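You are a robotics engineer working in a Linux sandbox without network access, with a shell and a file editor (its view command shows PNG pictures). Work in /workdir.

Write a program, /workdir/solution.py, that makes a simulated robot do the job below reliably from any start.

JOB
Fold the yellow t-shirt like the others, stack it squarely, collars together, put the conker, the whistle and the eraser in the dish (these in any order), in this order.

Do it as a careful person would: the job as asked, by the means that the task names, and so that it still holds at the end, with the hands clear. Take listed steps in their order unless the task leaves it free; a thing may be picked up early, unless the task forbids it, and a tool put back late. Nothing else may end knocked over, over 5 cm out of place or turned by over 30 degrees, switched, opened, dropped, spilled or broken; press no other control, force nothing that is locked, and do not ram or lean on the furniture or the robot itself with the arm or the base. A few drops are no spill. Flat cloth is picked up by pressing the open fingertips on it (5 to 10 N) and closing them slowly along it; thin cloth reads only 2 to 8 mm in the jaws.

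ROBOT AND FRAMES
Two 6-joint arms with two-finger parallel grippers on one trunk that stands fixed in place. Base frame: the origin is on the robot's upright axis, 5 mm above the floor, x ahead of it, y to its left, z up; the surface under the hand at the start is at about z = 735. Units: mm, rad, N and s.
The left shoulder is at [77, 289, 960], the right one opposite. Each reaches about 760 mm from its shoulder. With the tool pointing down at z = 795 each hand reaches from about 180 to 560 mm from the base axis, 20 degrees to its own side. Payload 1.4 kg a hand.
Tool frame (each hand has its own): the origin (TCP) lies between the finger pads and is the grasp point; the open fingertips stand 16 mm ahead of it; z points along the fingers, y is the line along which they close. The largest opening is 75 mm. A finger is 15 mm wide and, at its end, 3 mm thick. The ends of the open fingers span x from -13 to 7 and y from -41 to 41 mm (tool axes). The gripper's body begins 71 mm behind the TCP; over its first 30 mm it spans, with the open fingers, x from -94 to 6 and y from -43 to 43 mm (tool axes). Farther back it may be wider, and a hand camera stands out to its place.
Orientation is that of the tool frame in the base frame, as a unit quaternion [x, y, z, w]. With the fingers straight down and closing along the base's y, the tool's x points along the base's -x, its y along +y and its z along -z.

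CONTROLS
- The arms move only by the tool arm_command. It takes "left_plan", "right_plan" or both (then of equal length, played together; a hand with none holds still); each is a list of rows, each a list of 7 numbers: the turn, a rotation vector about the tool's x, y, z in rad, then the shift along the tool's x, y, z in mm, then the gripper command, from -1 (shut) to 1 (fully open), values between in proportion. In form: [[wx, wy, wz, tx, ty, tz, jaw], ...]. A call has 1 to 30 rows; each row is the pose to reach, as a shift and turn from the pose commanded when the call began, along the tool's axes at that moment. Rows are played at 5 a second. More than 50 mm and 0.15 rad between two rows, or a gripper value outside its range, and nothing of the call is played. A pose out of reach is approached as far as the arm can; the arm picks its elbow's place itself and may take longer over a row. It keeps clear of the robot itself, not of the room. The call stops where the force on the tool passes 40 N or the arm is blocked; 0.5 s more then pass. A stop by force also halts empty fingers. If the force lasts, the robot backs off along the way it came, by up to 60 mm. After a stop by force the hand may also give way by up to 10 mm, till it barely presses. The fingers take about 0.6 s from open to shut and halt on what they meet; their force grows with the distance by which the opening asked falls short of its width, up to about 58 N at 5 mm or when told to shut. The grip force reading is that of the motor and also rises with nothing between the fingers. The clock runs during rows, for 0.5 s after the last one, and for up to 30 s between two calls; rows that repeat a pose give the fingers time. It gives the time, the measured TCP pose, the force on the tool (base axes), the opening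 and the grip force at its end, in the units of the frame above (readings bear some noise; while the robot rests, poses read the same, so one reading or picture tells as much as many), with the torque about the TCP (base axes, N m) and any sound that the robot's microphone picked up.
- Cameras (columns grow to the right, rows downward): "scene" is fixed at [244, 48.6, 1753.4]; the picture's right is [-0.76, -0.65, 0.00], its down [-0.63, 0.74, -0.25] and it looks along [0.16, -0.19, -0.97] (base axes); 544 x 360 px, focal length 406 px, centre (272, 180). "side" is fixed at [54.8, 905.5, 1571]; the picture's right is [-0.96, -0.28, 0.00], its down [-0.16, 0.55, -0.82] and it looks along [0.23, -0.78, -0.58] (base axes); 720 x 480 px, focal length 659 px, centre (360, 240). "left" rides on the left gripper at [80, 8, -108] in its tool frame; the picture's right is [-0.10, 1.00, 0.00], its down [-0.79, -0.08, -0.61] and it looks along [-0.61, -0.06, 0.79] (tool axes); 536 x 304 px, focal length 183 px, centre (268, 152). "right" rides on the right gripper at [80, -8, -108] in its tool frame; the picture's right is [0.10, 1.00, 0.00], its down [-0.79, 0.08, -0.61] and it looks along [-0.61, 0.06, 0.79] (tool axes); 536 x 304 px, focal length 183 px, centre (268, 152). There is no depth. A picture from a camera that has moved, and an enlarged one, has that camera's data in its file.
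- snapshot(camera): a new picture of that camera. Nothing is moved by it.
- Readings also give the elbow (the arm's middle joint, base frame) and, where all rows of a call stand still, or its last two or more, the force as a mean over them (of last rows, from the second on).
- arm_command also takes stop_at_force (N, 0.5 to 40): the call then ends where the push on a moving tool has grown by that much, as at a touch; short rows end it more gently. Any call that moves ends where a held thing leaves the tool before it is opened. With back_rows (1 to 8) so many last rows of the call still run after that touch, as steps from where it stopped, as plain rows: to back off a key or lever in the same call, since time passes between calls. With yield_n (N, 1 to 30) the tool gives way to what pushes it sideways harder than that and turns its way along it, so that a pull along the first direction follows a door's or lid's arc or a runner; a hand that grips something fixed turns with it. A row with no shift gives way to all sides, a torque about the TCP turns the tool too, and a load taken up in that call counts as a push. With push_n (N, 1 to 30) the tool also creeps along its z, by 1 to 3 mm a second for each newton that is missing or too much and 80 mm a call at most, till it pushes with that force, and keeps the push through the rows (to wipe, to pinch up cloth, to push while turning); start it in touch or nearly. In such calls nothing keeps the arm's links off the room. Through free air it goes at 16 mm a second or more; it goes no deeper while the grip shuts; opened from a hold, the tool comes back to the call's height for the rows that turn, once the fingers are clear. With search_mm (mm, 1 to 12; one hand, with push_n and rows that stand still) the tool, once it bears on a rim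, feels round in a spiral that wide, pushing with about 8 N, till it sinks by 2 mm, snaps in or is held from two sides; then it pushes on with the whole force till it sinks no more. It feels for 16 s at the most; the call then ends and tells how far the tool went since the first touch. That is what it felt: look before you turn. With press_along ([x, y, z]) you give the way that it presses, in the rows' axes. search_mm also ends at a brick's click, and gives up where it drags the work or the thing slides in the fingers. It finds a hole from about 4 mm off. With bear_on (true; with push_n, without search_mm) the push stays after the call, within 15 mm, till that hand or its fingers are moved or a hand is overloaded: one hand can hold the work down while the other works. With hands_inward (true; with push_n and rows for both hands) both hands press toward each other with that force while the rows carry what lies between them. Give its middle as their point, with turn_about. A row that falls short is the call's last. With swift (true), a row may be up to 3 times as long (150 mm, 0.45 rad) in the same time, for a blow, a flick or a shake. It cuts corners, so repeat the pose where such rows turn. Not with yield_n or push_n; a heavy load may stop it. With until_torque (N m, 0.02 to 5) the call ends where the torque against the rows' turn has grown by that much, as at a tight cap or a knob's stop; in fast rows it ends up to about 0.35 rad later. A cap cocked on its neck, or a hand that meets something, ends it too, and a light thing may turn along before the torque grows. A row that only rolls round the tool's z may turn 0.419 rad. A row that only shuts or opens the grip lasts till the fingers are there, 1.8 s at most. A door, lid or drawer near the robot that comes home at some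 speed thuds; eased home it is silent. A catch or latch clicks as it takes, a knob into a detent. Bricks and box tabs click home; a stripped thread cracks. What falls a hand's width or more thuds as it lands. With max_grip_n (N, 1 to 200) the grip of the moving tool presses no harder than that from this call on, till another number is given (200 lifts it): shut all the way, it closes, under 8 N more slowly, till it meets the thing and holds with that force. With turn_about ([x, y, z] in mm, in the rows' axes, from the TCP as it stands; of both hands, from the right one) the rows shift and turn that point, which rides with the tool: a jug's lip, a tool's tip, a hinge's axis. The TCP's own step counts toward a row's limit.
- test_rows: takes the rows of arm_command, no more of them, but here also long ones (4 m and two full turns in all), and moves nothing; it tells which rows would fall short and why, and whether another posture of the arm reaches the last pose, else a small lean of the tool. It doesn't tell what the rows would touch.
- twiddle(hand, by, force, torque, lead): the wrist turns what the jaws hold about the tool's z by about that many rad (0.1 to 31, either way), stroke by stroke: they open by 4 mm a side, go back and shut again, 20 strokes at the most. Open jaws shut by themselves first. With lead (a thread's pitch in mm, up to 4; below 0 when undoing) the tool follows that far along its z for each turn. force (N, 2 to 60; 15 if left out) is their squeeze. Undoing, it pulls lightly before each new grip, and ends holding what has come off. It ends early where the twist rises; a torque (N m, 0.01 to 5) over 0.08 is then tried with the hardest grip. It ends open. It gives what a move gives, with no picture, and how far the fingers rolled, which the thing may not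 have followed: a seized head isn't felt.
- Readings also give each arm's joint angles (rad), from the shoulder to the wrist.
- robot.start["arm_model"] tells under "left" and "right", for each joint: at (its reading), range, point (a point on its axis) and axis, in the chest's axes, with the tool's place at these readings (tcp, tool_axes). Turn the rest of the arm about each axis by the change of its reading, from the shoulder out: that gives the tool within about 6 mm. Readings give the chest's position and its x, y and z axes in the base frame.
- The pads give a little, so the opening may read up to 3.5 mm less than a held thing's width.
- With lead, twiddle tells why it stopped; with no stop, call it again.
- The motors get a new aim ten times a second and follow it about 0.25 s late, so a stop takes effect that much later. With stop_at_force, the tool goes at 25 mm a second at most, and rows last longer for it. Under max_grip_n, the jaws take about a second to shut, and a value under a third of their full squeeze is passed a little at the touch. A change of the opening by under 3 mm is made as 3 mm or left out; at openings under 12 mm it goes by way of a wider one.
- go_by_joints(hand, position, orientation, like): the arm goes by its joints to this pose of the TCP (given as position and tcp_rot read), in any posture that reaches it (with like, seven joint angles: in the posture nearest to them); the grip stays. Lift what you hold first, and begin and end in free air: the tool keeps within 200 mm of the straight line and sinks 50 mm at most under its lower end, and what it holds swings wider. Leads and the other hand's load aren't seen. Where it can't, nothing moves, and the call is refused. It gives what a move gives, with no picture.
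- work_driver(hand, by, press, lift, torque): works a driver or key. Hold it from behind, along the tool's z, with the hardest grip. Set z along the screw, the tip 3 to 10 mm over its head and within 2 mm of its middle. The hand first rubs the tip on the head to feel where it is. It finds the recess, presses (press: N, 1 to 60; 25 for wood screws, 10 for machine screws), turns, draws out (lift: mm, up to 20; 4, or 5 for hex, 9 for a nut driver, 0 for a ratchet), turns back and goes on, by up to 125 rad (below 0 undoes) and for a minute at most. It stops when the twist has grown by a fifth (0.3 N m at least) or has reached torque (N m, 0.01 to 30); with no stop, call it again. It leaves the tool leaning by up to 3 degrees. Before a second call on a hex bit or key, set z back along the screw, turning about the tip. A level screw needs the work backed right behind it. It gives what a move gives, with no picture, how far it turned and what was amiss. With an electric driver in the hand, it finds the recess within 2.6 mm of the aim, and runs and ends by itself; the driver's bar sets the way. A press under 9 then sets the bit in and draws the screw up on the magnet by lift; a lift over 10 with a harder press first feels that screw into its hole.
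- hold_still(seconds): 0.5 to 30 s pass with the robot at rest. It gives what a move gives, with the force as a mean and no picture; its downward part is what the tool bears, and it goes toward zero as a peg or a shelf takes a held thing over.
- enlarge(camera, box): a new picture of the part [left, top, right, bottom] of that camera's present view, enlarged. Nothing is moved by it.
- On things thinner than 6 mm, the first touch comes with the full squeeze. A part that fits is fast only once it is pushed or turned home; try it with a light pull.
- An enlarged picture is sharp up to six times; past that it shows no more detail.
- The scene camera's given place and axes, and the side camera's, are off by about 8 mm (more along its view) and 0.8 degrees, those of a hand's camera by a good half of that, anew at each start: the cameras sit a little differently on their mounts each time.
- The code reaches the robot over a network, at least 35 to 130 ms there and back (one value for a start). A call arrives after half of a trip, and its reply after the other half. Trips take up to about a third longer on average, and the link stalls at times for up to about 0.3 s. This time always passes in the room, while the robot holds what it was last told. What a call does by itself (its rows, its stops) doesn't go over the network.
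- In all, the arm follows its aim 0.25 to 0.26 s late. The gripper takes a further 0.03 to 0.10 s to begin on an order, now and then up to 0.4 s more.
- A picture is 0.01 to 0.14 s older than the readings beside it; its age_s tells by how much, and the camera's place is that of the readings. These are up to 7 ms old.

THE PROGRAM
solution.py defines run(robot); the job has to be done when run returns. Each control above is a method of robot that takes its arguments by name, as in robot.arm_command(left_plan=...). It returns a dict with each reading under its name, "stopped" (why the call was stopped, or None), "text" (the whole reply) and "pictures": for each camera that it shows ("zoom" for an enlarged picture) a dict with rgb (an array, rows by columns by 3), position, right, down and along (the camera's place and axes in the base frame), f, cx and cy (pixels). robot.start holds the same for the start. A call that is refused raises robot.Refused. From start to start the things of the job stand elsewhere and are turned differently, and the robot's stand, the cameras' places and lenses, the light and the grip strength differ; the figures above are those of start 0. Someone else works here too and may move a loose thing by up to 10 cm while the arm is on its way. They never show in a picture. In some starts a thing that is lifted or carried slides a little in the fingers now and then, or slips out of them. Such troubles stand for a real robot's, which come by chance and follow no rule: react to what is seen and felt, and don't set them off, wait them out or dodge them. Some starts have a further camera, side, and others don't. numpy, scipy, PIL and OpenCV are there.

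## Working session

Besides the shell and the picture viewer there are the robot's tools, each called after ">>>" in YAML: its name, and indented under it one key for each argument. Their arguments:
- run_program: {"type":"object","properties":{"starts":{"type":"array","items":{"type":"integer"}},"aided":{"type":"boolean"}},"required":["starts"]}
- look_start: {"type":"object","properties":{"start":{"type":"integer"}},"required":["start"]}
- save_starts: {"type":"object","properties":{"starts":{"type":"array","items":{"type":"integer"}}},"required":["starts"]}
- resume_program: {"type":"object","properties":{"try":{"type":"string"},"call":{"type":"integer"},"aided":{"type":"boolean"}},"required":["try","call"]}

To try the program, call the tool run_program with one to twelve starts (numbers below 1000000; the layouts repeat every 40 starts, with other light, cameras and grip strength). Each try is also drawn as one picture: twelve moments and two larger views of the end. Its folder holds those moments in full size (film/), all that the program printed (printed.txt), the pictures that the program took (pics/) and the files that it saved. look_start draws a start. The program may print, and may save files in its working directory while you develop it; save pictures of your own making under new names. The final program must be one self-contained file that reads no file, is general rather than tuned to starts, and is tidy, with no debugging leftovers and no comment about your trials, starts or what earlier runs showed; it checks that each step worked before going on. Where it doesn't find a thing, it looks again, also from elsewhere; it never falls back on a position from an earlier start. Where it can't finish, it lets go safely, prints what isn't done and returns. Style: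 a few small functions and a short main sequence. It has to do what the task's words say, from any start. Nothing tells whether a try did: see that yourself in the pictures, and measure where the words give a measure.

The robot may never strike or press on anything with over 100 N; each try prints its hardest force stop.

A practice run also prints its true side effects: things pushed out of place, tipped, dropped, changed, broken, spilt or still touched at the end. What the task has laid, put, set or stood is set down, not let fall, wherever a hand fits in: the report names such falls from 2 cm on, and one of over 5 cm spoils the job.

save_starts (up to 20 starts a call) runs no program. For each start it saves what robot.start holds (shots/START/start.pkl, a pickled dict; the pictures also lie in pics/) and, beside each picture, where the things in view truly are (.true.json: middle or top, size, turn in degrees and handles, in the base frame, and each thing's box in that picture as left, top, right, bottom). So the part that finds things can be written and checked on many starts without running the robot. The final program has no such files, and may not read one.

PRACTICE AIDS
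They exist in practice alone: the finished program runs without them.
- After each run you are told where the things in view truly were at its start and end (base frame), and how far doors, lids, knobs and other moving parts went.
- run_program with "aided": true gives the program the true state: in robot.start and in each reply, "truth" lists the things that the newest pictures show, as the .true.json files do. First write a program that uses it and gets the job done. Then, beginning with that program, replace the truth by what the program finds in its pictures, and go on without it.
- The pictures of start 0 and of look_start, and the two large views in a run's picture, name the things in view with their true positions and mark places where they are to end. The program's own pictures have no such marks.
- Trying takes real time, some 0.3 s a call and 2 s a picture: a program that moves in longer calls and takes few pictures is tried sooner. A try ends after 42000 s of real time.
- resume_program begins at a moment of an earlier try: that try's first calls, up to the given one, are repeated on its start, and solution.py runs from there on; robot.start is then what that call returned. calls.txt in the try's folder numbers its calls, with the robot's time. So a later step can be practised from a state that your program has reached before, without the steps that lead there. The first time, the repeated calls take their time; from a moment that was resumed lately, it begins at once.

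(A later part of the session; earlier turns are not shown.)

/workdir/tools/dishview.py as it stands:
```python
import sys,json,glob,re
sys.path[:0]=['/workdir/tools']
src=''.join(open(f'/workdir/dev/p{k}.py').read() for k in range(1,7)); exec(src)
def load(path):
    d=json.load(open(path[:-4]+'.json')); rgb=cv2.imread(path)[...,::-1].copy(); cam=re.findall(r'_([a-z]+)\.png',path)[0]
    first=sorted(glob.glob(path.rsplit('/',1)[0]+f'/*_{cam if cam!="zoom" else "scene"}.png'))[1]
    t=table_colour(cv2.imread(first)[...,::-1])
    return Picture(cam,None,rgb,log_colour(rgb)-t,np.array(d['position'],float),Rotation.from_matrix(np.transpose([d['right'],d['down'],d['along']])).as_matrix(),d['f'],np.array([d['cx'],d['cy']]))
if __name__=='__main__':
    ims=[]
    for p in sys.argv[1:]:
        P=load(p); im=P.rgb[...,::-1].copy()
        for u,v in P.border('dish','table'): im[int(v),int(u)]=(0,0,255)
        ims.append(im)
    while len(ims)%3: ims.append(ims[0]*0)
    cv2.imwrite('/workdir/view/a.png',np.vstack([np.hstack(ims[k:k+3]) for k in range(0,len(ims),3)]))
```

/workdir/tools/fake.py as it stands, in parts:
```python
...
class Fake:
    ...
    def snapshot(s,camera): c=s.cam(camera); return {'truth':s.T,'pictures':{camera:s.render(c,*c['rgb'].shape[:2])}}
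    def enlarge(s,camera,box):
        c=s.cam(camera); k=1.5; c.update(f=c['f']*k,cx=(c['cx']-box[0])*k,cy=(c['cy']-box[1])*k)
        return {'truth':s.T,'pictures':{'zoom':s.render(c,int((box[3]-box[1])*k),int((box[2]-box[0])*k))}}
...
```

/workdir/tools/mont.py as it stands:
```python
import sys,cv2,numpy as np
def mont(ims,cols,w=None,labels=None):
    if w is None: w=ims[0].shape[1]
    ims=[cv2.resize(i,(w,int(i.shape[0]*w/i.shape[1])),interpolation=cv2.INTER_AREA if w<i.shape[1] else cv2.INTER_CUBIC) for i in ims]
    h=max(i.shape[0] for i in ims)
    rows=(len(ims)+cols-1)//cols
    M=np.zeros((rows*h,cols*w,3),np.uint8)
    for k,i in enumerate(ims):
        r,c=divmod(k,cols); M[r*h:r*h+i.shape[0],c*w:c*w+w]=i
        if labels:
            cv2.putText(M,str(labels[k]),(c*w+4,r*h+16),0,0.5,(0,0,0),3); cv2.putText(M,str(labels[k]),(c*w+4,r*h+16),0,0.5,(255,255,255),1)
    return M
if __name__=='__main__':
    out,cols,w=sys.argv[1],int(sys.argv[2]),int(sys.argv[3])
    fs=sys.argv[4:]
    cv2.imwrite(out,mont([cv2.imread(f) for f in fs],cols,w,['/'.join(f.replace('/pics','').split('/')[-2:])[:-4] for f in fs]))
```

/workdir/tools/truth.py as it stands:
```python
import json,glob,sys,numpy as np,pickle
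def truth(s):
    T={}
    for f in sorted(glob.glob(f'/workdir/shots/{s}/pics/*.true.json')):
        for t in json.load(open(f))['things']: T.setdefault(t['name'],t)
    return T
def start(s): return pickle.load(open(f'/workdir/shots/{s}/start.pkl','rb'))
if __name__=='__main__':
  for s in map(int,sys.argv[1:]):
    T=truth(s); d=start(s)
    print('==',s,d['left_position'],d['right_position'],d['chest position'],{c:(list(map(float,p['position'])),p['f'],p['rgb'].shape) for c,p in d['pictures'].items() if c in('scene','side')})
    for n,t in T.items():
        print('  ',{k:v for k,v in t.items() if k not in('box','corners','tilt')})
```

View /workdir/view/a.png

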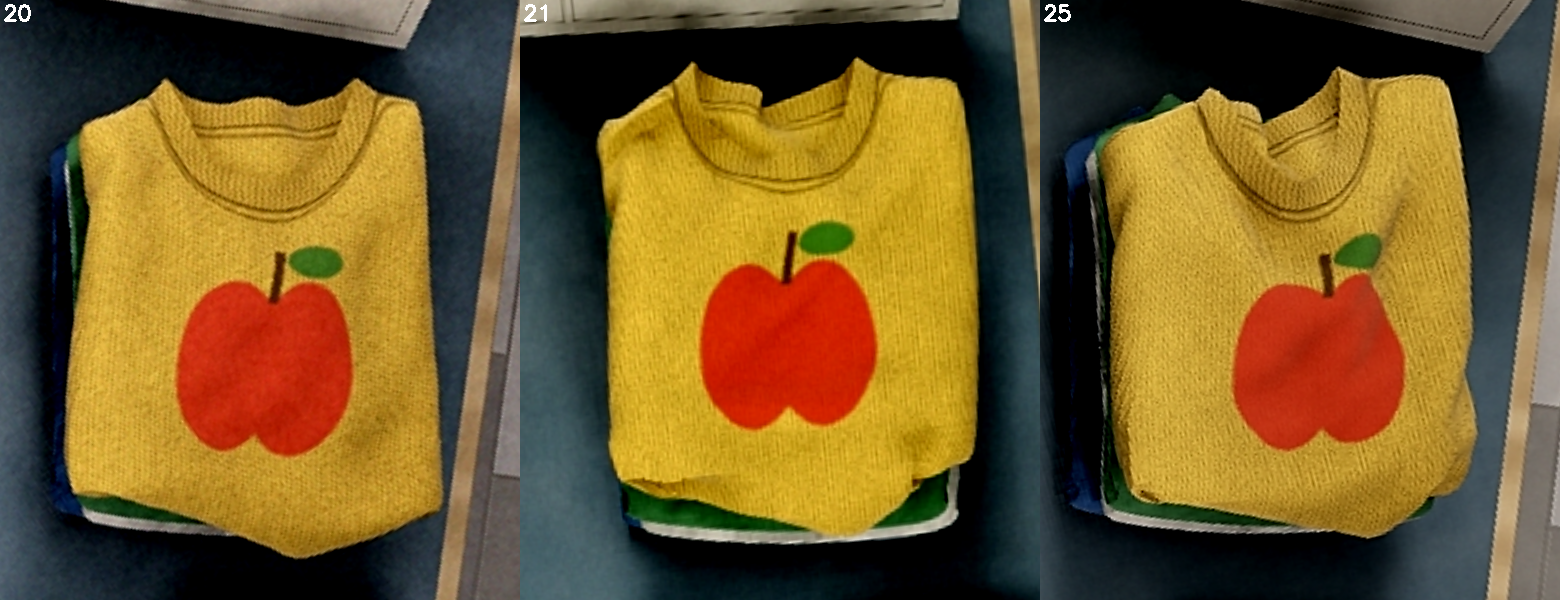

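```bash
cd /workdir && cat dev/x0.py dev/keys.py; cat tools/top.py; python3 tools/mont.py view/b.png 6 300 runs/031_start{20,60,21,61,25,65}/x_pre.png runs/031_start{20,60,21,61,25,65}/x_top.png
```

```text
import sys,pickle,traceback
np.set_printoptions(precision=1,suppress=True,linewidth=200)
class X: pass
def tilt_of(axes): return np.degrees(np.arccos(-axes[2, 2]))
def truth_all(robot):
    T={}
    for c in('scene','side'):
        if c in X.cams:
            for t in robot.snapshot(camera=c).get('truth',[]): T[t['name']]=t
    return T
def true_shirt(T):
    t=T['yellow t-shirt']; c=np.array(t['own_corners']); o=(c[0]+c[1])/2; o[2]=T['conker']['foot_top_z'][0]
    return Frame(o,heading_of(np.array(t['neck'])-o))
def zoom(cam,P,rad,tag=None):
    if cam not in X.cams: return
    c=X.cams[cam]; d=np.asarray(P)-c['position']; z=d@c['along']; u,v=c['cx']+c['f']*(d@c['right'])/z,c['cy']+c['f']*(d@c['down'])/z
    r=rad*c['f']/z; H,W=c['rgb'].shape[:2]; r=min(r,H/2-1,W/3-1); u=np.clip(u,1.5*r,W-1.5*r); v=np.clip(v,r,H-r)
    try: rep=X.robot.enlarge(camera=cam,box=[int(u-1.5*r),int(v-r),int(u+1.5*r),int(v+r)])
    except X.robot.Refused as e: print('zoom refused',e); return
    if tag: cv2.imwrite(f'x_{tag}_{cam}.png',rep['pictures']['zoom']['rgb'][...,::-1])
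    return rep
def snap(cam,tag):
    if cam=='side' and cam not in X.cams: return
    rep=X.robot.snapshot(camera=cam); cv2.imwrite(f'x_{tag}_{cam}.png',rep['pictures'][cam]['rgb'][...,::-1]); return rep
def report(tag,rep,F):
    for t in (rep or {}).get('truth',[]):
        if t['name']=='yellow t-shirt':
            print('SHIRT',tag,'corners',F.local(np.array(t['own_corners'])).round().astype(int).tolist(),'neck',F.local(np.array(t['neck'])).round(),'top',round(t['top_z']-F.origin[2]),'open',t.get('lies_open'),'size',t.get('size')); pickle.dump(rep['truth'],open(tag+'.pkl','wb')); return t
def wrap(name,before=None,after=None):
    f=globals()[name]
    def g(*a,**k):
        if before: before(*a,**k)
        r=f(*a,**k)
        if after: after(r,*a,**k)
        return r
    globals()[name]=g
def top_view(scene,tag='top'):
    pic=X.eyes.close_up(scene.pile.at(0,0,70),230); ch=Chart(Frame(scene.pile.at(0,0,78),scene.pile.heading),160,150,1.0)
    im=np.uint8(pic.sample(pic.rgb,ch.points)).transpose(1,0,2)[::-1,::-1,::-1].copy()
    cv2.rectangle(im,(150-95,160-115),(150+95,160+115),(255,0,255),1); cv2.imwrite(f'x_{tag}.png',im)
    L=scene.pile.local(next(pic.blobs('yellow',scene.height+81)).points); print('FINAL',L.min(0)[:2].round(),L.max(0)[:2].round(),np.ptp(L,axis=0)[:2].round())
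def instrument():
    global spot_shirt,register,adjust,relocate,lies_square
    X.n=X.c=0
    def cal0(body,eyes): X.body,X.eyes=body,eyes
    def cal(shirt,body,eyes):
        if X.fake: return
        X.T=truth_all(X.robot); pickle.dump(list(X.T.values()),open('first.pkl','wb'))
        try: X.true=true_shirt(X.T)
        except KeyError: X.true=shirt
        print('CAL',shirt.origin-X.true.origin,round(shirt.heading-X.true.heading,1),np.degrees(body.left.offsets),np.degrees(body.right.offsets))
    wrap('calibrate',cal0,cal)
    wrap('plan_doubled',None,lambda h,scene,fl,pl:print('PLAN',h.at(425,77)[:2].round(),h.heading,'rS',round(X.body.right.stretch(h.at(425,77))),'block',sum(covered(h,t.core) for t in scene.things),'places',np.sum(~covered(h,pl+[0,15,0]))))
    wrap('way_over',None,lambda w,*a:(w[:2,1]!=WAY[:2,1]).any() and print('WAY',w[:2,1]))
    if X.fake:
        X.T=truth_all(X.robot); spot_shirt=lambda p:true_shirt(X.T); register=lambda *a:(); adjust=lambda e,s,v:s; lies_square=lambda s:True
        real=relocate; relocate=lambda p,l,f:real(p,l,f) if l is DISH_LINES else f
        return
    fits=[]; wrap('fit_outline',None,lambda r,*a:fits.append(r[0]))
    def rel(r,p,l,f):
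        name,at=('dish',(0,0)) if l is DISH_LINES else ('shirt',(230,0)) if l is SHIRT_LINES else ('half',(335,85))
        print('SEEN',name,p[0].camera[0],round(max(fits)*12/sum(map(len,l.values())),1),r and f.local(r.at(*at))[:2].round(),r and round(r.heading-f.heading)); fits.clear()
    wrap('relocate',None,rel)
    def closed(r,body,cloth,grips,poses,force):
        for h,p in poses.items(): print('PINCH',h,body.arms[h].gap,round(heading_of(-p.axes[:,0])-cloth.heading),round(tilt_of(p.axes))); X.n+=1; X.pics and snap(h,'p%d'%X.n)
    wrap('close_on',None,closed)
    def carried(r,body,*a):
        X.c+=1; tag=['2hang',None,'6hang','6b','7over',None][X.c-1]
        if not tag: print('HOLD',body.left.gap,body.right.gap)
        elif X.pics: zoom('side' if 'side' in X.cams else 'scene',(body.left.tip+body.right.tip)/2*[1,1,0]+[0,0,900],260,tag)
    wrap('carry_cloth',None,carried)
    wrap('fold_across',None,lambda h,*a:report('half',zoom('scene',h.at(335,0),290,'3half'),h))
    def stacked(r,scene): zoom('side',scene.pile.at(0,0,60),160,'9end'); report('end',zoom('scene',scene.pile.at(0,0,60),170,'9end'),scene.pile); top_view(scene)
    wrap('pat_flat',None,stacked)
    def appr(r,scene,thing,hands): X.grasp=r; print('THING',r[1].hand[0],thing.core[:2].round(),round(thing.length),round(thing.width),(r[0].core-thing.core)[:2].round(),'h',round(heading_of(-r[2].axes[:,0])),r[3])
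    wrap('approach',None,appr)
    real_take=take
    def logged_take(*a):
        X.grasp=None
        try: return real_take(*a)
        finally:
            if X.grasp: _,arm,pose,_=X.grasp; print('GOT',arm.gap,((arm.tip-pose.tip)@pose.axes).round()); X.n+=1; (X.pics or arm.gap<THIN) and snap(arm.hand,'g%d'%X.n)
    globals()['take']=logged_take
    wrap('fill_dish',None,lambda r,scene,**k:zoom('scene',scene.dish.origin,90,'dish'))
main=run
def run(robot):
    X.fake=type(robot).__name__=='Fake'
    if not X.fake: sys.stdout=open('out.txt','w',buffering=1)
    X.robot=robot; X.cams=robot.start['pictures']; X.id=start_id(robot); X.pics=True; keep=dict(globals())
    try: instrument(); experiment(robot)
    except Exception: traceback.print_exc(file=sys.stdout)
    sys.stdout=sys.__stdout__; globals().update(keep)
KEYS={333.4: 47, 249.5: 44, 244.0: 0, 288.2: 1, 217.4: 2, 300.8: 3, 880.2: 4, 328.1: 5, 138.5: 6, 161.8: 7, 324.4: 8, 100.5: 9, 109.5: 10, 656.5: 11, 410.4: 12, 225.0: 13, 35.1: 14, 336.0: 15, 305.8: 16, 794.6: 17, 877.0: 18, 222.1: 19, 204.7: 41, 277.3: 42, 298.3: 46, 203.3: 49, 343.9: 52, 248.8: 54, 478.9: 59, 175.4: 82, 359.7: 89, 268.0: 99, 691.1: 129, 525.3: 169, 274.9: 209, -1.9: 249, 141.9: 289, 95.4: 329, 202.4: 369, 242.5: 409, 122.9: 449, 74.4: 489, 165.5: 138, 534.3: 174, 118.9: 134, 110.8: 176, 292.8: 165, 235.7: 175, 276.2: 131, 207.9: 162, 53.1: 160, 239.3: 132, 218.0: 137, 500.2: 128, 98.8: 163, 232.1: 177, 340.2: 126, 164.9: 130, 239.9: 171, 84.0: 172, 172.6: 164, 378.7: 125, 21.7: 173, 190.0: 178, 521.2: 168, 459.9: 139, 120.5: 136, 553.8: 122, 273.6: 120, 44.0: 121, 66.6: 167, 588.9: 166, 315.2: 133, 668.6: 170, 349.4: 123, 739.0: 124, 60.7: 127, 229.9: 135, 614.1: 179, 131.1: 161, 216.1: 58}
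def start_id(robot):
    p=robot.start['pictures'].get('scene') or robot.snapshot(camera='scene')['pictures']['scene']
    return KEYS.get(float(p['position'][0]))
"""rectified end pictures: tools/top.py RUN out.png [strip]"""
import sys,glob,pickle,cv2,json,numpy as np,re
sys.path[:0]=['/workdir/tools']
from truth import *
ims=[]
for d in sorted(glob.glob(f'/workdir/runs/{sys.argv[1]}_start*'),key=lambda d:int(d.split('start')[1])):
    try: im=cv2.imread(d+'/x_top.png'); im.shape
    except AttributeError: continue
    cv2.putText(im,d.split('start')[1],(4,18),0,.6,(255,255,255),2); ims.append(im)
n=6
while len(ims)%n: ims.append(ims[0]*0)
cv2.imwrite(sys.argv[2],np.vstack([np.hstack(ims[i:i+n]) for i in range(0,len(ims),n)]))
```

View /workdir/view/b.png

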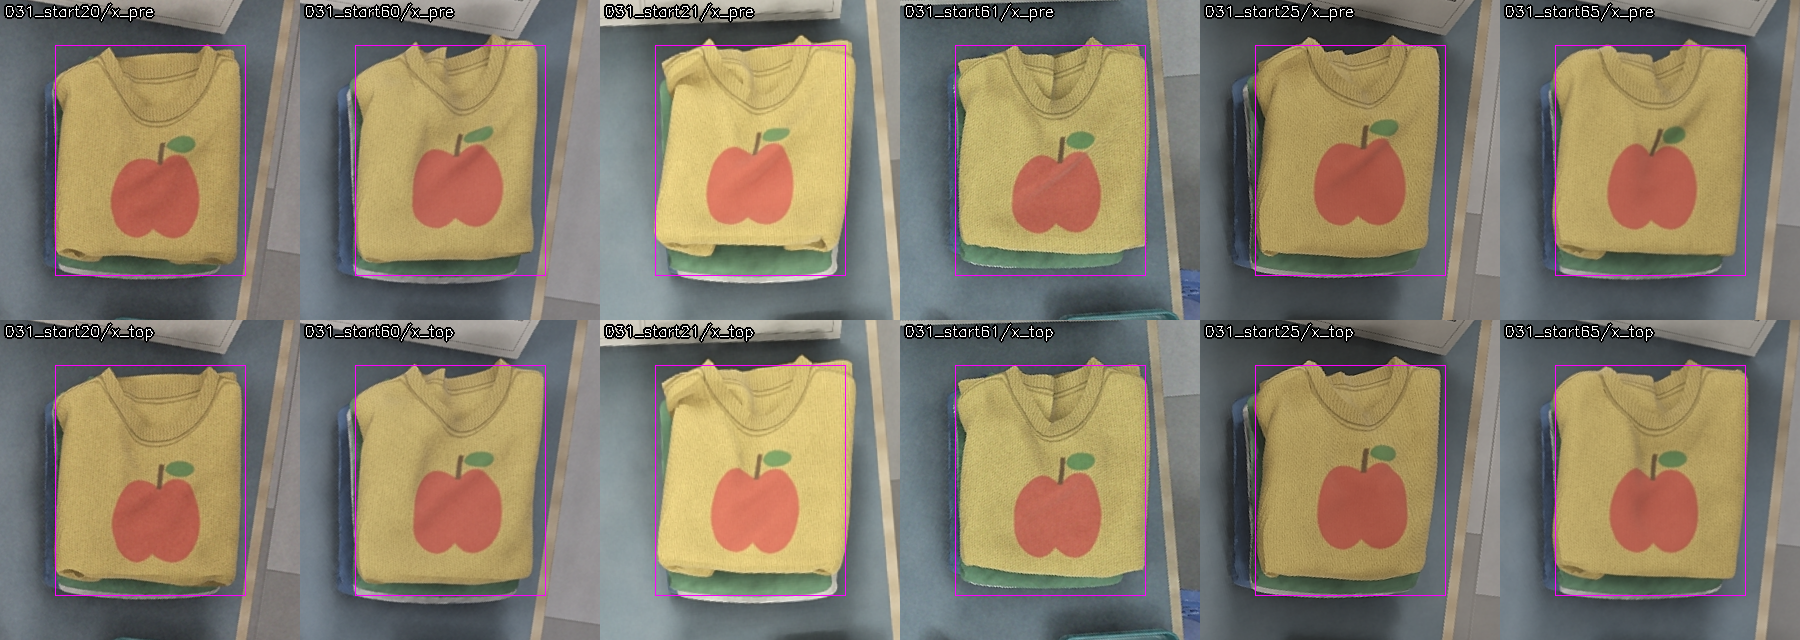

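```bash
cd /workdir && sed -n 70,103p runs/030_start20/calls.txt | cut -c1-150; ls runs/030_start21/film runs/030_start25/film; python3 tools/fin.py 028 >/dev/null
```

```text
70 142.4 s arm_command
71 146.2 s arm_command
72 149.4 s arm_command
73 152.7 s arm_command
74 154.5 s arm_command
75 161.1 s arm_command
76 164.3 s arm_command
77 167.1 s arm_command
78 170.4 s arm_command
79 170.5 s snapshot
80 170.6 s enlarge
81 170.7 s snapshot
82 170.8 s snapshot
83 171.0 s enlarge
84 174.8 s arm_command
85 178.6 s arm_command
86 180.0 s arm_command
87 180.2 s snapshot
88 181.9 s arm_command
89 184.1 s arm_command
90 185.5 s arm_command
91 185.6 s snapshot
92 189.1 s arm_command
93 194.4 s arm_command
94 194.5 s snapshot
95 197.9 s arm_command
96 199.3 s arm_command
97 202.0 s arm_command
98 205.2 s arm_command
99 205.3 s snapshot
100 205.4 s snapshot
101 205.5 s enlarge
102 209.2 s arm_command
103 211.8 s arm_command
runs/030_start21/film:
00_0s.png
01_30s.png
02_56s.png
03_85s.png
04_99s.png
05_134s.png
06_145s.png
07_209s.png
08_229s.png
09_291s.png
10_327s.png
11_336s.png

runs/030_start25/film:
00_0s.png
01_18s.png
02_47s.png
03_55s.png
04_83s.png
05_94s.png
06_122s.png
07_159s.png
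08_174s.png
09_206s.png
10_234s.png
11_264s.png
```

View /workdir/view/a.png

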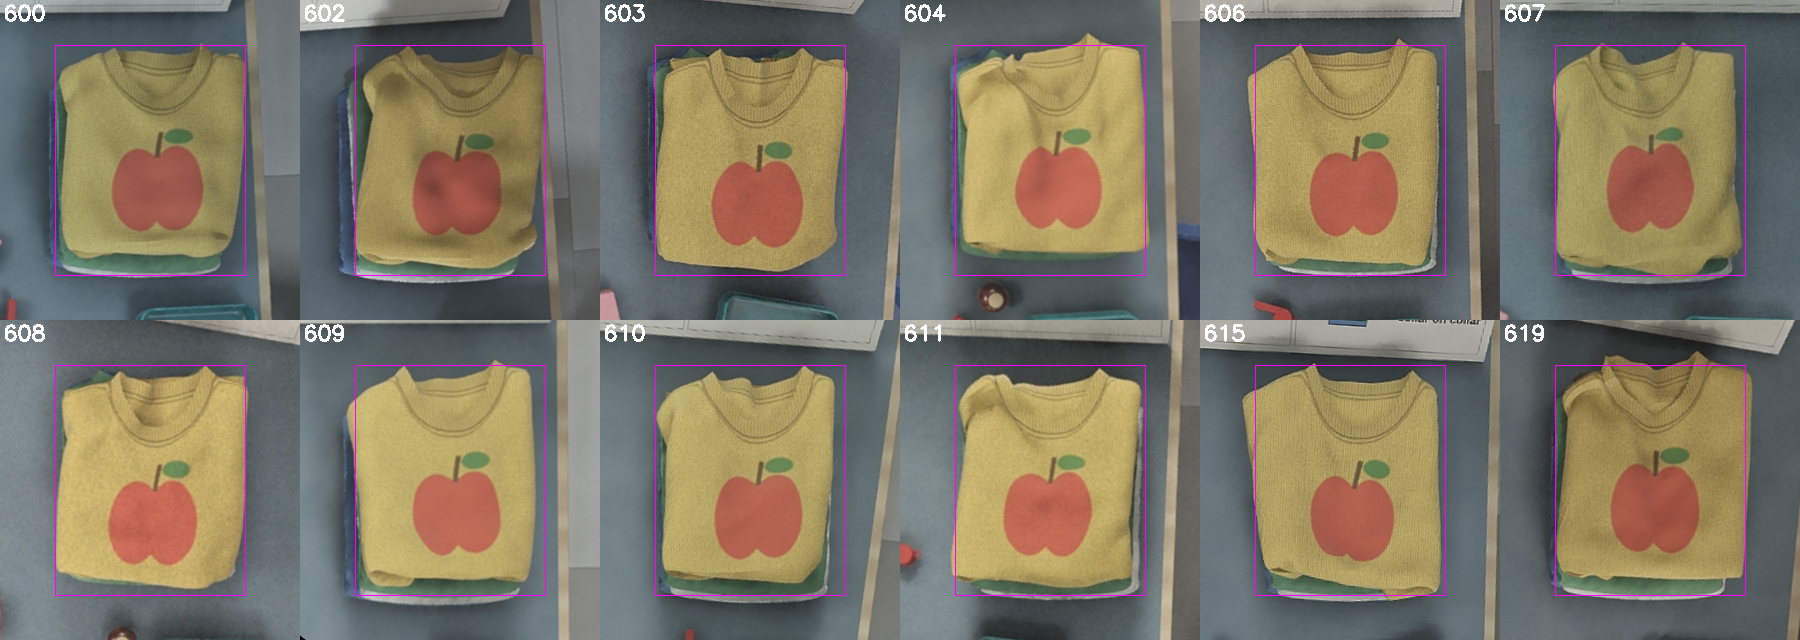

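View /workdir/runs/030_start20/film.png

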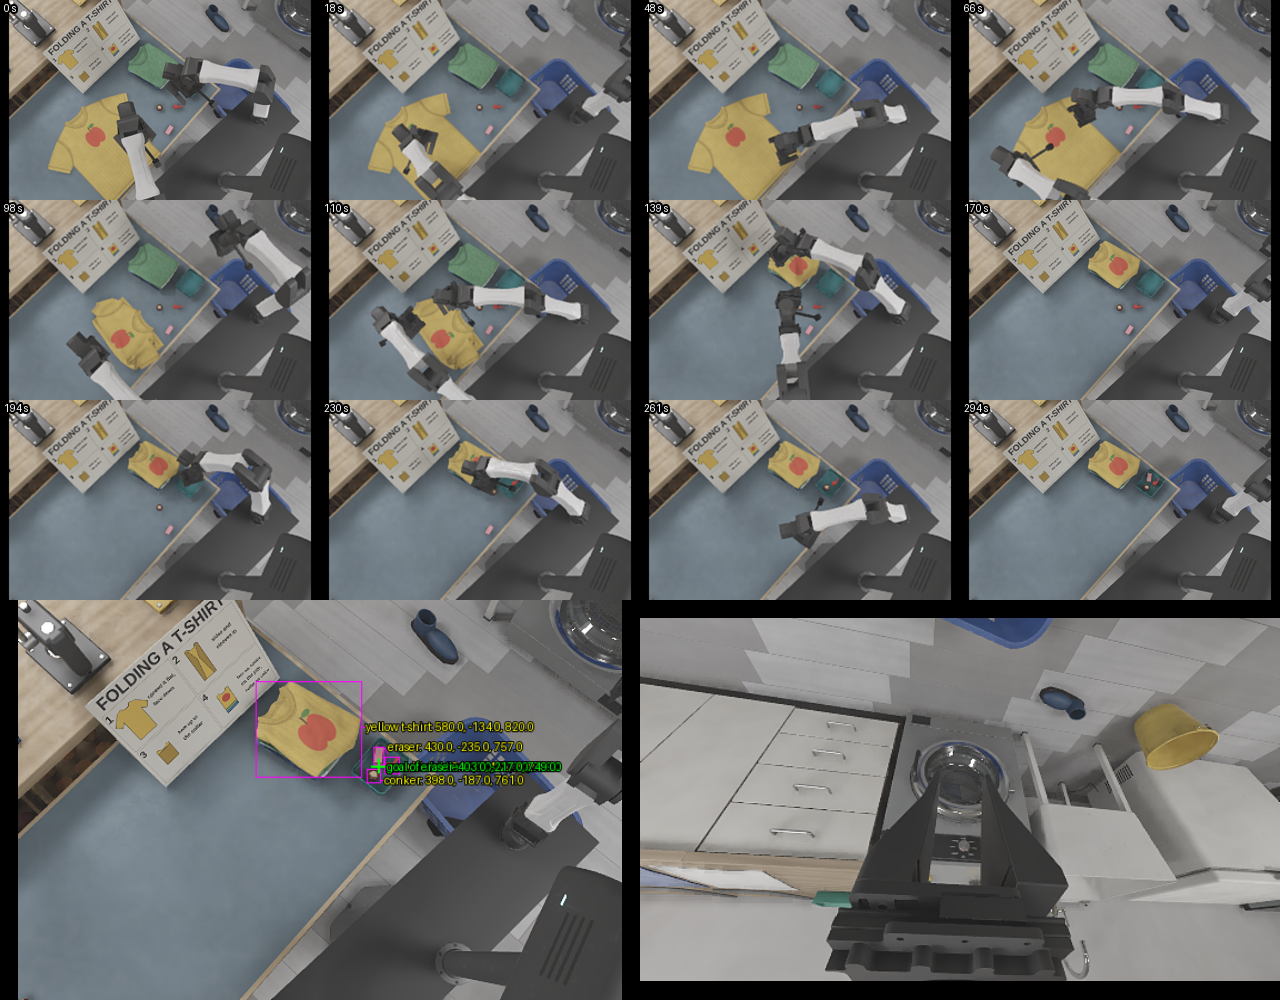

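```bash
cd /workdir && sed -n 58,80p runs/030_start20/calls.txt | cut -c1-150; cat > dev/r1.py <<'EOF'
import numpy as np, cv2
def run(robot):
    for cam in ('scene','side'):
        try: rep=robot.snapshot(camera=cam)
        except robot.Refused: continue
        t=[t for t in rep['truth'] if t['name']=='yellow t-shirt'][0]
        box=[k for k in t if 'box' in k][0]; l,tp,r,b=t[box]; H,W=rep['pictures'][cam]['rgb'].shape[:2]
        z=robot.enlarge(camera=cam,box=[int(max(l-20,0)),int(max(tp-20,0)),int(min(r+20,W)),int(min(b+20,H))])
        cv2.imwrite(f'x_{cam}.png',z['pictures']['zoom']['rgb'][...,::-1])
EOF
cp dev/r1.py solution.py; ls runs | grep -i -E "resum|from" | head
```

```text
58 109.8 s snapshot
59 109.9 s snapshot
60 111.4 s arm_command
61 115.0 s arm_command
62 116.9 s arm_command
63 123.8 s arm_command
64 126.3 s arm_command
65 127.5 s arm_command
66 131.1 s arm_command
67 134.3 s arm_command
68 136.2 s arm_command
69 138.8 s arm_command
70 142.4 s arm_command
71 146.2 s arm_command
72 149.4 s arm_command
73 152.7 s arm_command
74 154.5 s arm_command
75 161.1 s arm_command
76 164.3 s arm_command
77 167.1 s arm_command
78 170.4 s arm_command
79 170.5 s snapshot
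80 170.6 s enlarge
```

>>> resume_program:
  try: "030_start20"
  call: 72
  aided: true

```text
start 20: the program crashed; ended at 150 s after 1 calls; force stops 0; side effects: none; picture: runs/032_start20/film.png
truly, at the start (base frame, mm): yellow t-shirt middle [460.0, 311.0, 747.0], its own corners (two of the hem, then the upper outer ends) [[215.0, 458.0, 746.0], [242.0, 126.0, 747.0], [593.0, 68.0, 748.0], [554.0, 571.0, 748.0]], the middle of its top edge [662.0, 327.0, 746.0], 100% lying open; conker middle [413.0, -15.0, 757.0], turned -90.0 degrees; finds dish top [403.0, -217.0, 749.0], turned -81.0 degrees; whistle middle [358.0, -89.0, 754.0], turned 63.0 degrees; eraser middle [297.0, 24.0, 753.0], turned 105.0 degrees; dish middle [403.0, -217.0, 759.0], turned -81.0 degrees; folded green t-shirt middle [597.0, -129.0, 797.0], turned -76.0 degrees; folded white t-shirt middle [603.0, -130.0, 775.0], turned -75.0 degrees; folded blue t-shirt middle [608.0, -124.0, 755.0], turned -78.0 degrees
truly, at the end (base frame, mm): yellow t-shirt middle [581.0, -133.0, 822.0], its own corners (two of the hem, then the upper outer ends) [[670.0, -109.0, 809.0], [646.0, -105.0, 809.0], [571.0, -73.0, 808.0], [616.0, -163.0, 825.0]], the middle of its top edge [694.0, -113.0, 824.0], 27% lying open; conker middle [413.0, -15.0, 757.0], turned -90.0 degrees; finds dish top [403.0, -217.0, 749.0], turned -81.0 degrees; whistle middle [358.0, -89.0, 754.0], turned 63.0 degrees; eraser middle [297.0, 24.0, 753.0], turned 105.0 degrees
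Traceback (most recent call last):
  File "solution.py", line 7, in run
    box=[k for k in t if 'box' in k][0]; l,tp,r,b=t[box]; H,W=rep['pictures'][cam]['rgb'].shape[:2]
        ~~~~~~~~~~~~~~~~~~~~~~~~~~~~^^^
IndexError: list index out of range
```

```bash
cd /workdir && ls runs/032_start20/* ; python3 -c "
import pickle; print(pickle.load(open('runs/031_start20/end.pkl','rb'))[0])
import cv2,numpy as np
a=[cv2.resize(cv2.imread(f'runs/{r}_start20/film.png')[660:800,230:390],None,fx=5,fy=5,interpolation=cv2.INTER_CUBIC) for r in ('032','030')]
cv2.imwrite('view/a.png',np.hstack(a))"
```

```text
runs/032_start20/calls.txt
runs/032_start20/film.png
runs/032_start20/printed.txt
runs/032_start20/solution.py

runs/032_start20/film:
00_0s.png
01_11s.png
02_26s.png
03_42s.png
04_54s.png
05_67s.png
06_80s.png
07_98s.png
08_111s.png
09_131s.png
10_146s.png
11_150s.png

runs/032_start20/pics:
094_scene.json
094_scene.png
{'name': 'yellow t-shirt', 'centre': [588.0, -133.0, 819.0], 'corners': [[480.0, -65.0, 829.0], [520.0, -238.0, 818.0], [722.0, -190.0, 813.0], [655.0, -23.0, 811.0]], 'top_z': 839.0, 'own_corners': [[674.0, -55.0, 809.0], [696.0, -113.0, 808.0], [590.0, -70.0, 808.0], [619.0, -168.0, 818.0]], 'lies_open': 0.26, 'neck': [691.0, -113.0, 819.0]}
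```

View /workdir/view/a.png

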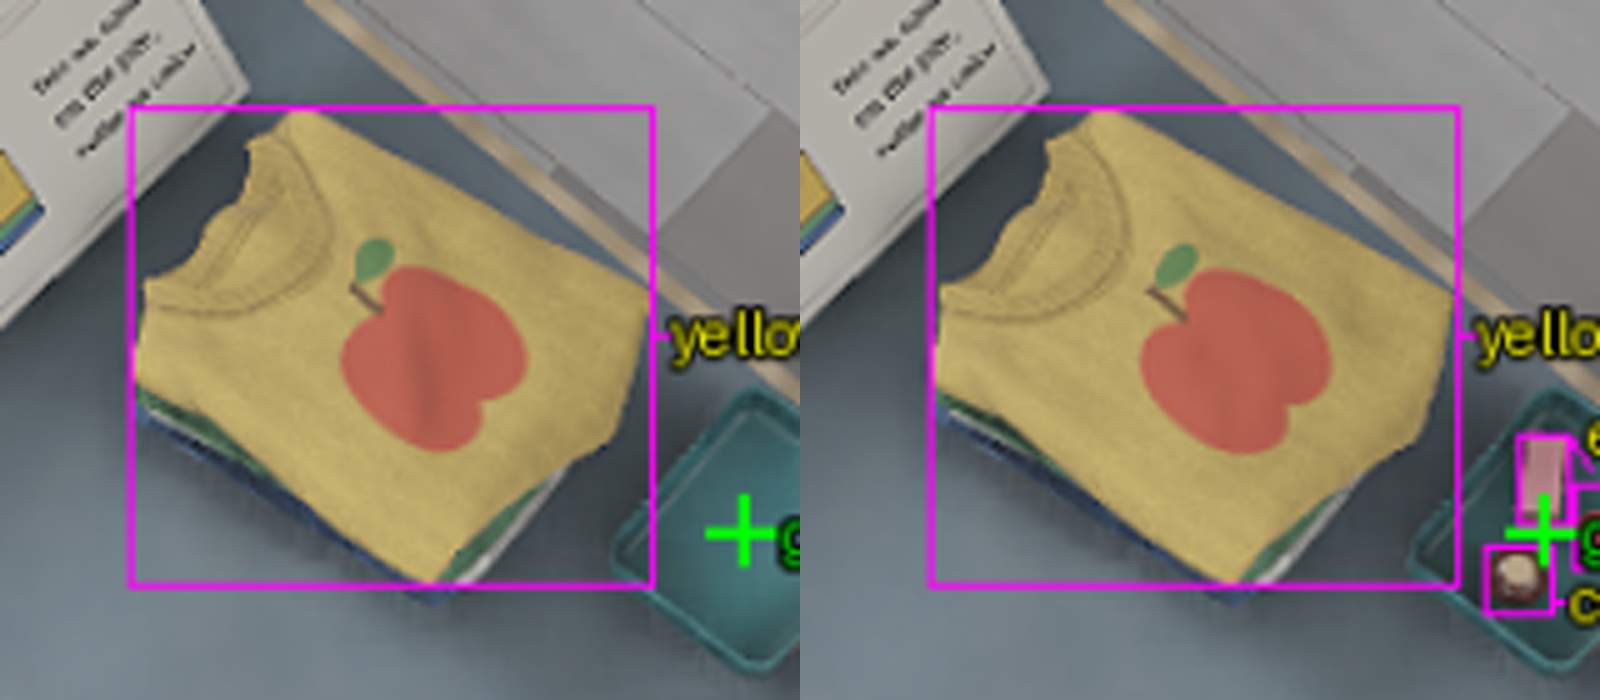

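```bash
cd /workdir && cp final_b.py solution.py; for r in 020 021 022 023 024 025 026 027 028 029 030 031; do d=$(ls -d runs/${r}_* | head -1); echo $r $(ls -d runs/${r}_* | wc -l) $(ls runs/${r}_*/x_top.png 2>/dev/null | wc -l) $(grep -h "^WAY" $d/solution.py | head -1) $(grep -h "^EDGE_GRIPS" $d/solution.py | head -1| cut -c14-); done; python3 tools/mont.py view/b.png 12 160 runs/02[5679]_start*/x_top.png runs/031*/x_top.png
```

```text
020 12 12 WAY = np.array([(-81.0, 149, 340), (-81, -91, 170), (-85, 14, 88), (-89, 74, 28)]) {"left": Grip(CROSS_FOLD + 14, 92, 0, 32, 0, 55, 0, 3), "right": Grip(424, 77, 90, 30, 5, 65, 26, 3)}
021 0 0
022 0 0
023 12 12 WAY = np.array([(-84.0, 149, 340), (-84, -91, 170), (-88, 14, 88), (-92, 74, 28)]) {"left": Grip(CROSS_FOLD + 14, 92, 0, 32, 0, 55, 0, 3), "right": Grip(424, 77, 90, 30, 5, 65, 26, 3)}
024 12 12 WAY = np.array([(-84.0, 149, 340), (-84, -91, 170), (-88, 14, 88), (-92, 74, 28)]) {"left": Grip(CROSS_FOLD + 14, 92, 0, 32, 0, 55, 0, 3), "right": Grip(424, 77, 90, 30, 5, 65, 26, 3)}
025 12 3 WAY = np.array([(-81.0, 150, 340), (-81, -90, 170), (-85, 15, 88), (-89, 75, 28)]) {"left": Grip(CROSS_FOLD + 14, 92, 0, 32, 0, 55, 0, 3), "right": Grip(422, 77, 90, 30, 6, 70, 29, 3)}
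026 0 0
027 12 12 WAY = np.array([(-81.0, 150, 340), (-81, -90, 170), (-85, 15, 88), (-89, 75, 28)]) {"left": Grip(CROSS_FOLD + 14, 92, 0, 32, 0, 55, 0, 3), "right": Grip(422, 77, 90, 30, 6, 70, 29, 3)}
028 12 0 WAY = np.array([(-81.0, 150, 340), (-81, -90, 170), (-85, 15, 88), (-89, 75, 28)]) {"left": Grip(CROSS_FOLD + 14, 92, 0, 32, 0, 55, 0, 3), "right": Grip(422, 77, 90, 30, 6, 70, 29, 3)}
029 1 0
030 10 0 WAY = np.array([(-81.0, 150, 340), (-81, -90, 170), (-85, 15, 88), (-89, 75, 28)]) {"left": Grip(CROSS_FOLD + 14, 92, 0, 32, 0, 55, 0, 3), "right": Grip(422, 77, 90, 30, 6, 70, 29, 3)}
031 12 12 WAY = np.array([(-81.0, 150, 340), (-81, -90, 170), (-85, 15, 88), (-89, 75, 28)]) {"left": Grip(CROSS_FOLD + 14, 92, 0, 32, 0, 55, 0, 3), "right": Grip(422, 77, 90, 30, 6, 70, 29, 3)}ls: cannot access 'runs/021_*': No such file or directory
ls: cannot access 'runs/021_*': No such file or directory
grep: /solution.py: No such file or directory
grep: /solution.py: No such file or directory
ls: cannot access 'runs/022_*': No such file or directory
ls: cannot access 'runs/022_*': No such file or directory
grep: /solution.py: No such file or directory
grep: /solution.py: No such file or directory
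ls: cannot access 'runs/026_*': No such file or directory
ls: cannot access 'runs/026_*': No such file or directory
grep: /solution.py: No such file or directory
grep: /solution.py: No such file or directory
```

View /workdir/view/b.png

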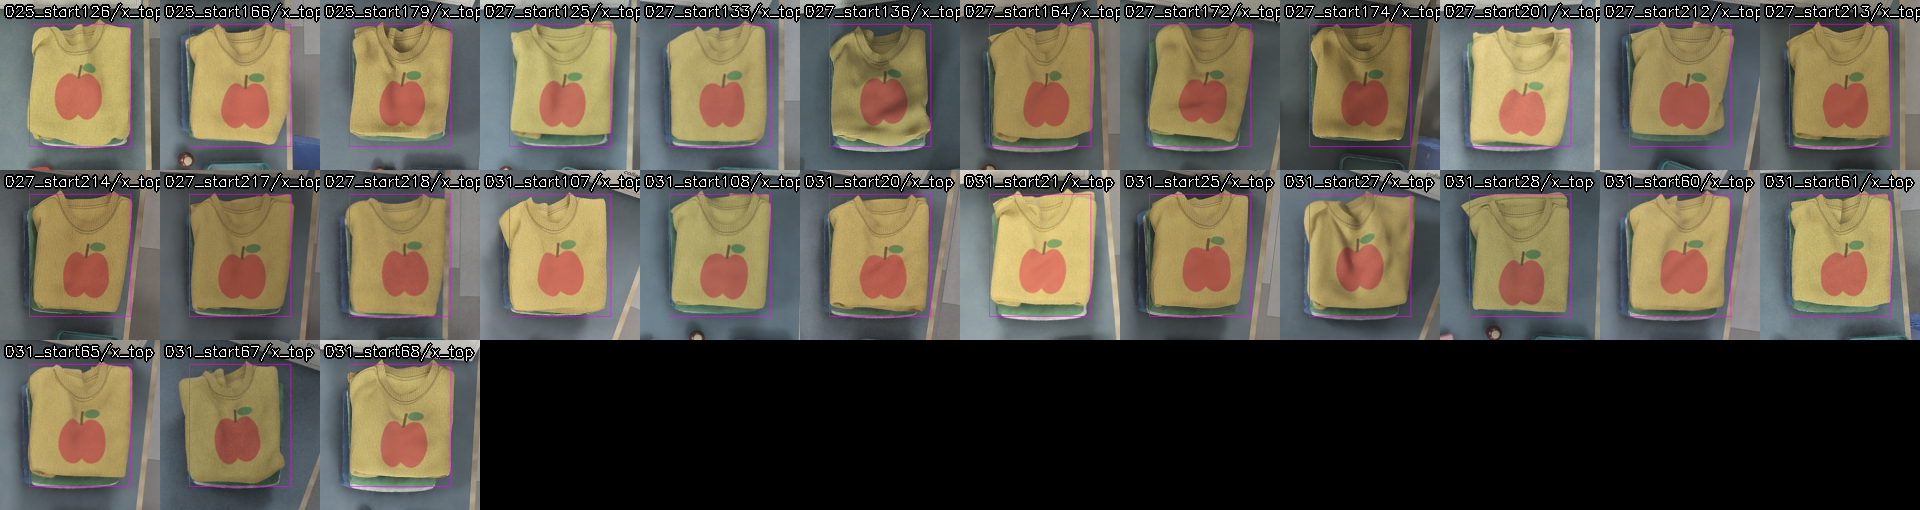

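```bash
cd /workdir && cat > dev/r1.py <<'EOF'
import numpy as np, cv2
def zoom(robot,cam,P,rad,tag):
    if cam not in robot.cams: return
    c=robot.cams[cam]; d=np.asarray(P)-c['position']; z=d@c['along']; u,v=c['cx']+c['f']*(d@c['right'])/z,c['cy']+c['f']*(d@c['down'])/z
    r=rad*c['f']/z; H,W=c['rgb'].shape[:2]; r=min(r,H/2-1,W/3-1); u=np.clip(u,1.5*r,W-1.5*r); v=np.clip(v,r,H-r)
    rep=robot.enlarge(camera=cam,box=[int(u-1.5*r),int(v-r),int(u+1.5*r),int(v+r)])
    cv2.imwrite(f'x_{tag}_{cam}.png',rep['pictures']['zoom']['rgb'][...,::-1]); return rep
def run(robot):
    robot.cams={}
    for k in range(14):
        cam=['side','scene'][k==13]
        rep=robot.snapshot(camera=cam); robot.cams[cam]=rep['pictures'][cam]
        t=[t for t in rep['truth'] if t['name']=='yellow t-shirt'][0]
        print(rep.get('clock'),np.int32(t['own_corners'][1:3]).tolist())
    for cam in robot.cams: zoom(robot,cam,t['centre'],220,'a')
    for cam in ('left','right'): cv2.imwrite(f'x_a_{cam}.png',robot.snapshot(camera=cam)['pictures'][cam]['rgb'][...,::-1])
EOF
cp dev/r1.py solution.py
```

```text
(no output)
```

>>> resume_program:
  try: "030_start20"
  call: 64
  aided: true

```text
start 20: the program ran to its end; ended at 129 s after 18 calls; force stops 0; side effects: child tee is still touched; picture: runs/033_start20/film.png
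truly, at the start (base frame, mm): yellow t-shirt middle [460.0, 311.0, 747.0], its own corners (two of the hem, then the upper outer ends) [[215.0, 458.0, 746.0], [242.0, 126.0, 747.0], [593.0, 68.0, 748.0], [554.0, 571.0, 748.0]], the middle of its top edge [662.0, 327.0, 746.0], 100% lying open; conker middle [413.0, -15.0, 757.0], turned -90.0 degrees; finds dish top [403.0, -217.0, 749.0], turned -81.0 degrees; whistle middle [358.0, -89.0, 754.0], turned 63.0 degrees; eraser middle [297.0, 24.0, 753.0], turned 105.0 degrees; dish middle [403.0, -217.0, 759.0], turned -81.0 degrees; folded green t-shirt middle [597.0, -129.0, 797.0], turned -76.0 degrees; folded white t-shirt middle [603.0, -130.0, 775.0], turned -75.0 degrees; folded blue t-shirt middle [608.0, -124.0, 755.0], turned -78.0 degrees
truly, at the end (base frame, mm): yellow t-shirt middle [551.0, -6.0, 1043.0], its own corners (two of the hem, then the upper outer ends) [[648.0, 18.0, 1079.0], [604.0, 60.0, 940.0], [566.0, -41.0, 839.0], [574.0, 20.0, 1013.0]], the middle of its top edge [649.0, -5.0, 1087.0], 14% lying open; conker middle [413.0, -15.0, 757.0], turned -90.0 degrees; finds dish top [403.0, -217.0, 749.0], turned -81.0 degrees; whistle middle [358.0, -89.0, 754.0], turned 63.0 degrees; eraser middle [297.0, 24.0, 753.0], turned 105.0 degrees; folded green t-shirt middle [597.0, -129.0, 797.0], turned -76.0 degrees; folding card middle [846.0, 26.0, 877.0], turned -85.0 degrees; folded white t-shirt middle [603.0, -130.0, 775.0], turned -75.0 degrees; folded blue t-shirt middle [608.0, -124.0, 755.0], turned -78.0 degrees
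None [[604, 58, 939], [566, -43, 839]]
None [[606, 60, 940], [566, -37, 839]]
None [[602, 64, 942], [567, -37, 839]]
None [[603, 61, 941], [566, -40, 839]]
None [[606, 58, 939], [566, -42, 839]]
None [[604, 58, 939], [567, -44, 840]]
None [[603, 60, 940], [567, -43, 839]]
None [[604, 61, 940], [567, -40, 839]]
None [[604, 61, 940], [566, -39, 839]]
None [[604, 61, 940], [566, -40, 839]]
None [[604, 60, 940], [566, -41, 839]]
None [[604, 59, 940], [567, -42, 839]]
None [[604, 59, 940], [567, -42, 839]]
None [[604, 60, 940], [566, -41, 839]]
```

```bash
cd /workdir && cp final_b.py solution.py; python3 tools/mont.py view/b.png 3 600 runs/033_start20/x_a_{side,scene,left}.png runs/031_start20/x_{6b_side,Lb_scene,7over_side}.png; cat runs/031_start20/out.txt | cut -c1-170
```

```text
CAL [-6.4  1.5 -1.4] 0.9 [-0.2  0.9 -0.8  1.9  1.9  1.6] [ 0.6 -0.5  1.4 -1.6 -0.2 -0.7]
PLAN [500.  97.] -90 rS 593 block 0 places 65
SEEN shirt l 2.9 [234.   8.] 0
PINCH left 3.6 85 14
PINCH right 3.2 80 38
HOLD 3.2 3.1
SEEN half s 2.7 [332.  85.] 0
SHIRT half corners [[439, 156, 2], [434, -162, 8], [394, -168, 8], [342, 177, 2]] neck [438.  -1.   8.] top 33 open 0.5 size None
SEEN half l 2.7 [334.  78.] 0
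PINCH left 6.5 0 32
PINCH right 3.7 87 31
SHIRT a corners [[102, 142, 385], [100, 122, 179], [8, 93, 93], [13, 145, 279]] neck [ 74.  77. 348.] top 421 open 0.13 size None
SHIRT b corners [[102, 142, 366], [92, 118, 160], [-7, 90, 79], [9, 149, 264]] neck [ 72.  76. 329.] top 403 open 0.12 size None
SHIRT c corners [[101, -101, 191], [99, -17, 65], [7, 55, 68], [6, -87, 93]] neck [  75. -139.  177.] top 235 open 0.22 size None
HOLD 6.0 3.6
SHIRT d corners [[95, 46, 67], [99, -15, 65], [8, 54, 64], [8, -48, 76]] neck [ 87. -13.  80.] top 119 open 0.24 size None
FINAL [-106.  -89.] [113.  96.] [218. 185.]
SHIRT end corners [[93, 45, 65], [98, -17, 64], [8, 54, 64], [8, -48, 74]] neck [ 93. -15.  75.] top 95 open 0.26 size None
FINAL [-108.  -91.] [110.  96.] [218. 186.]
```

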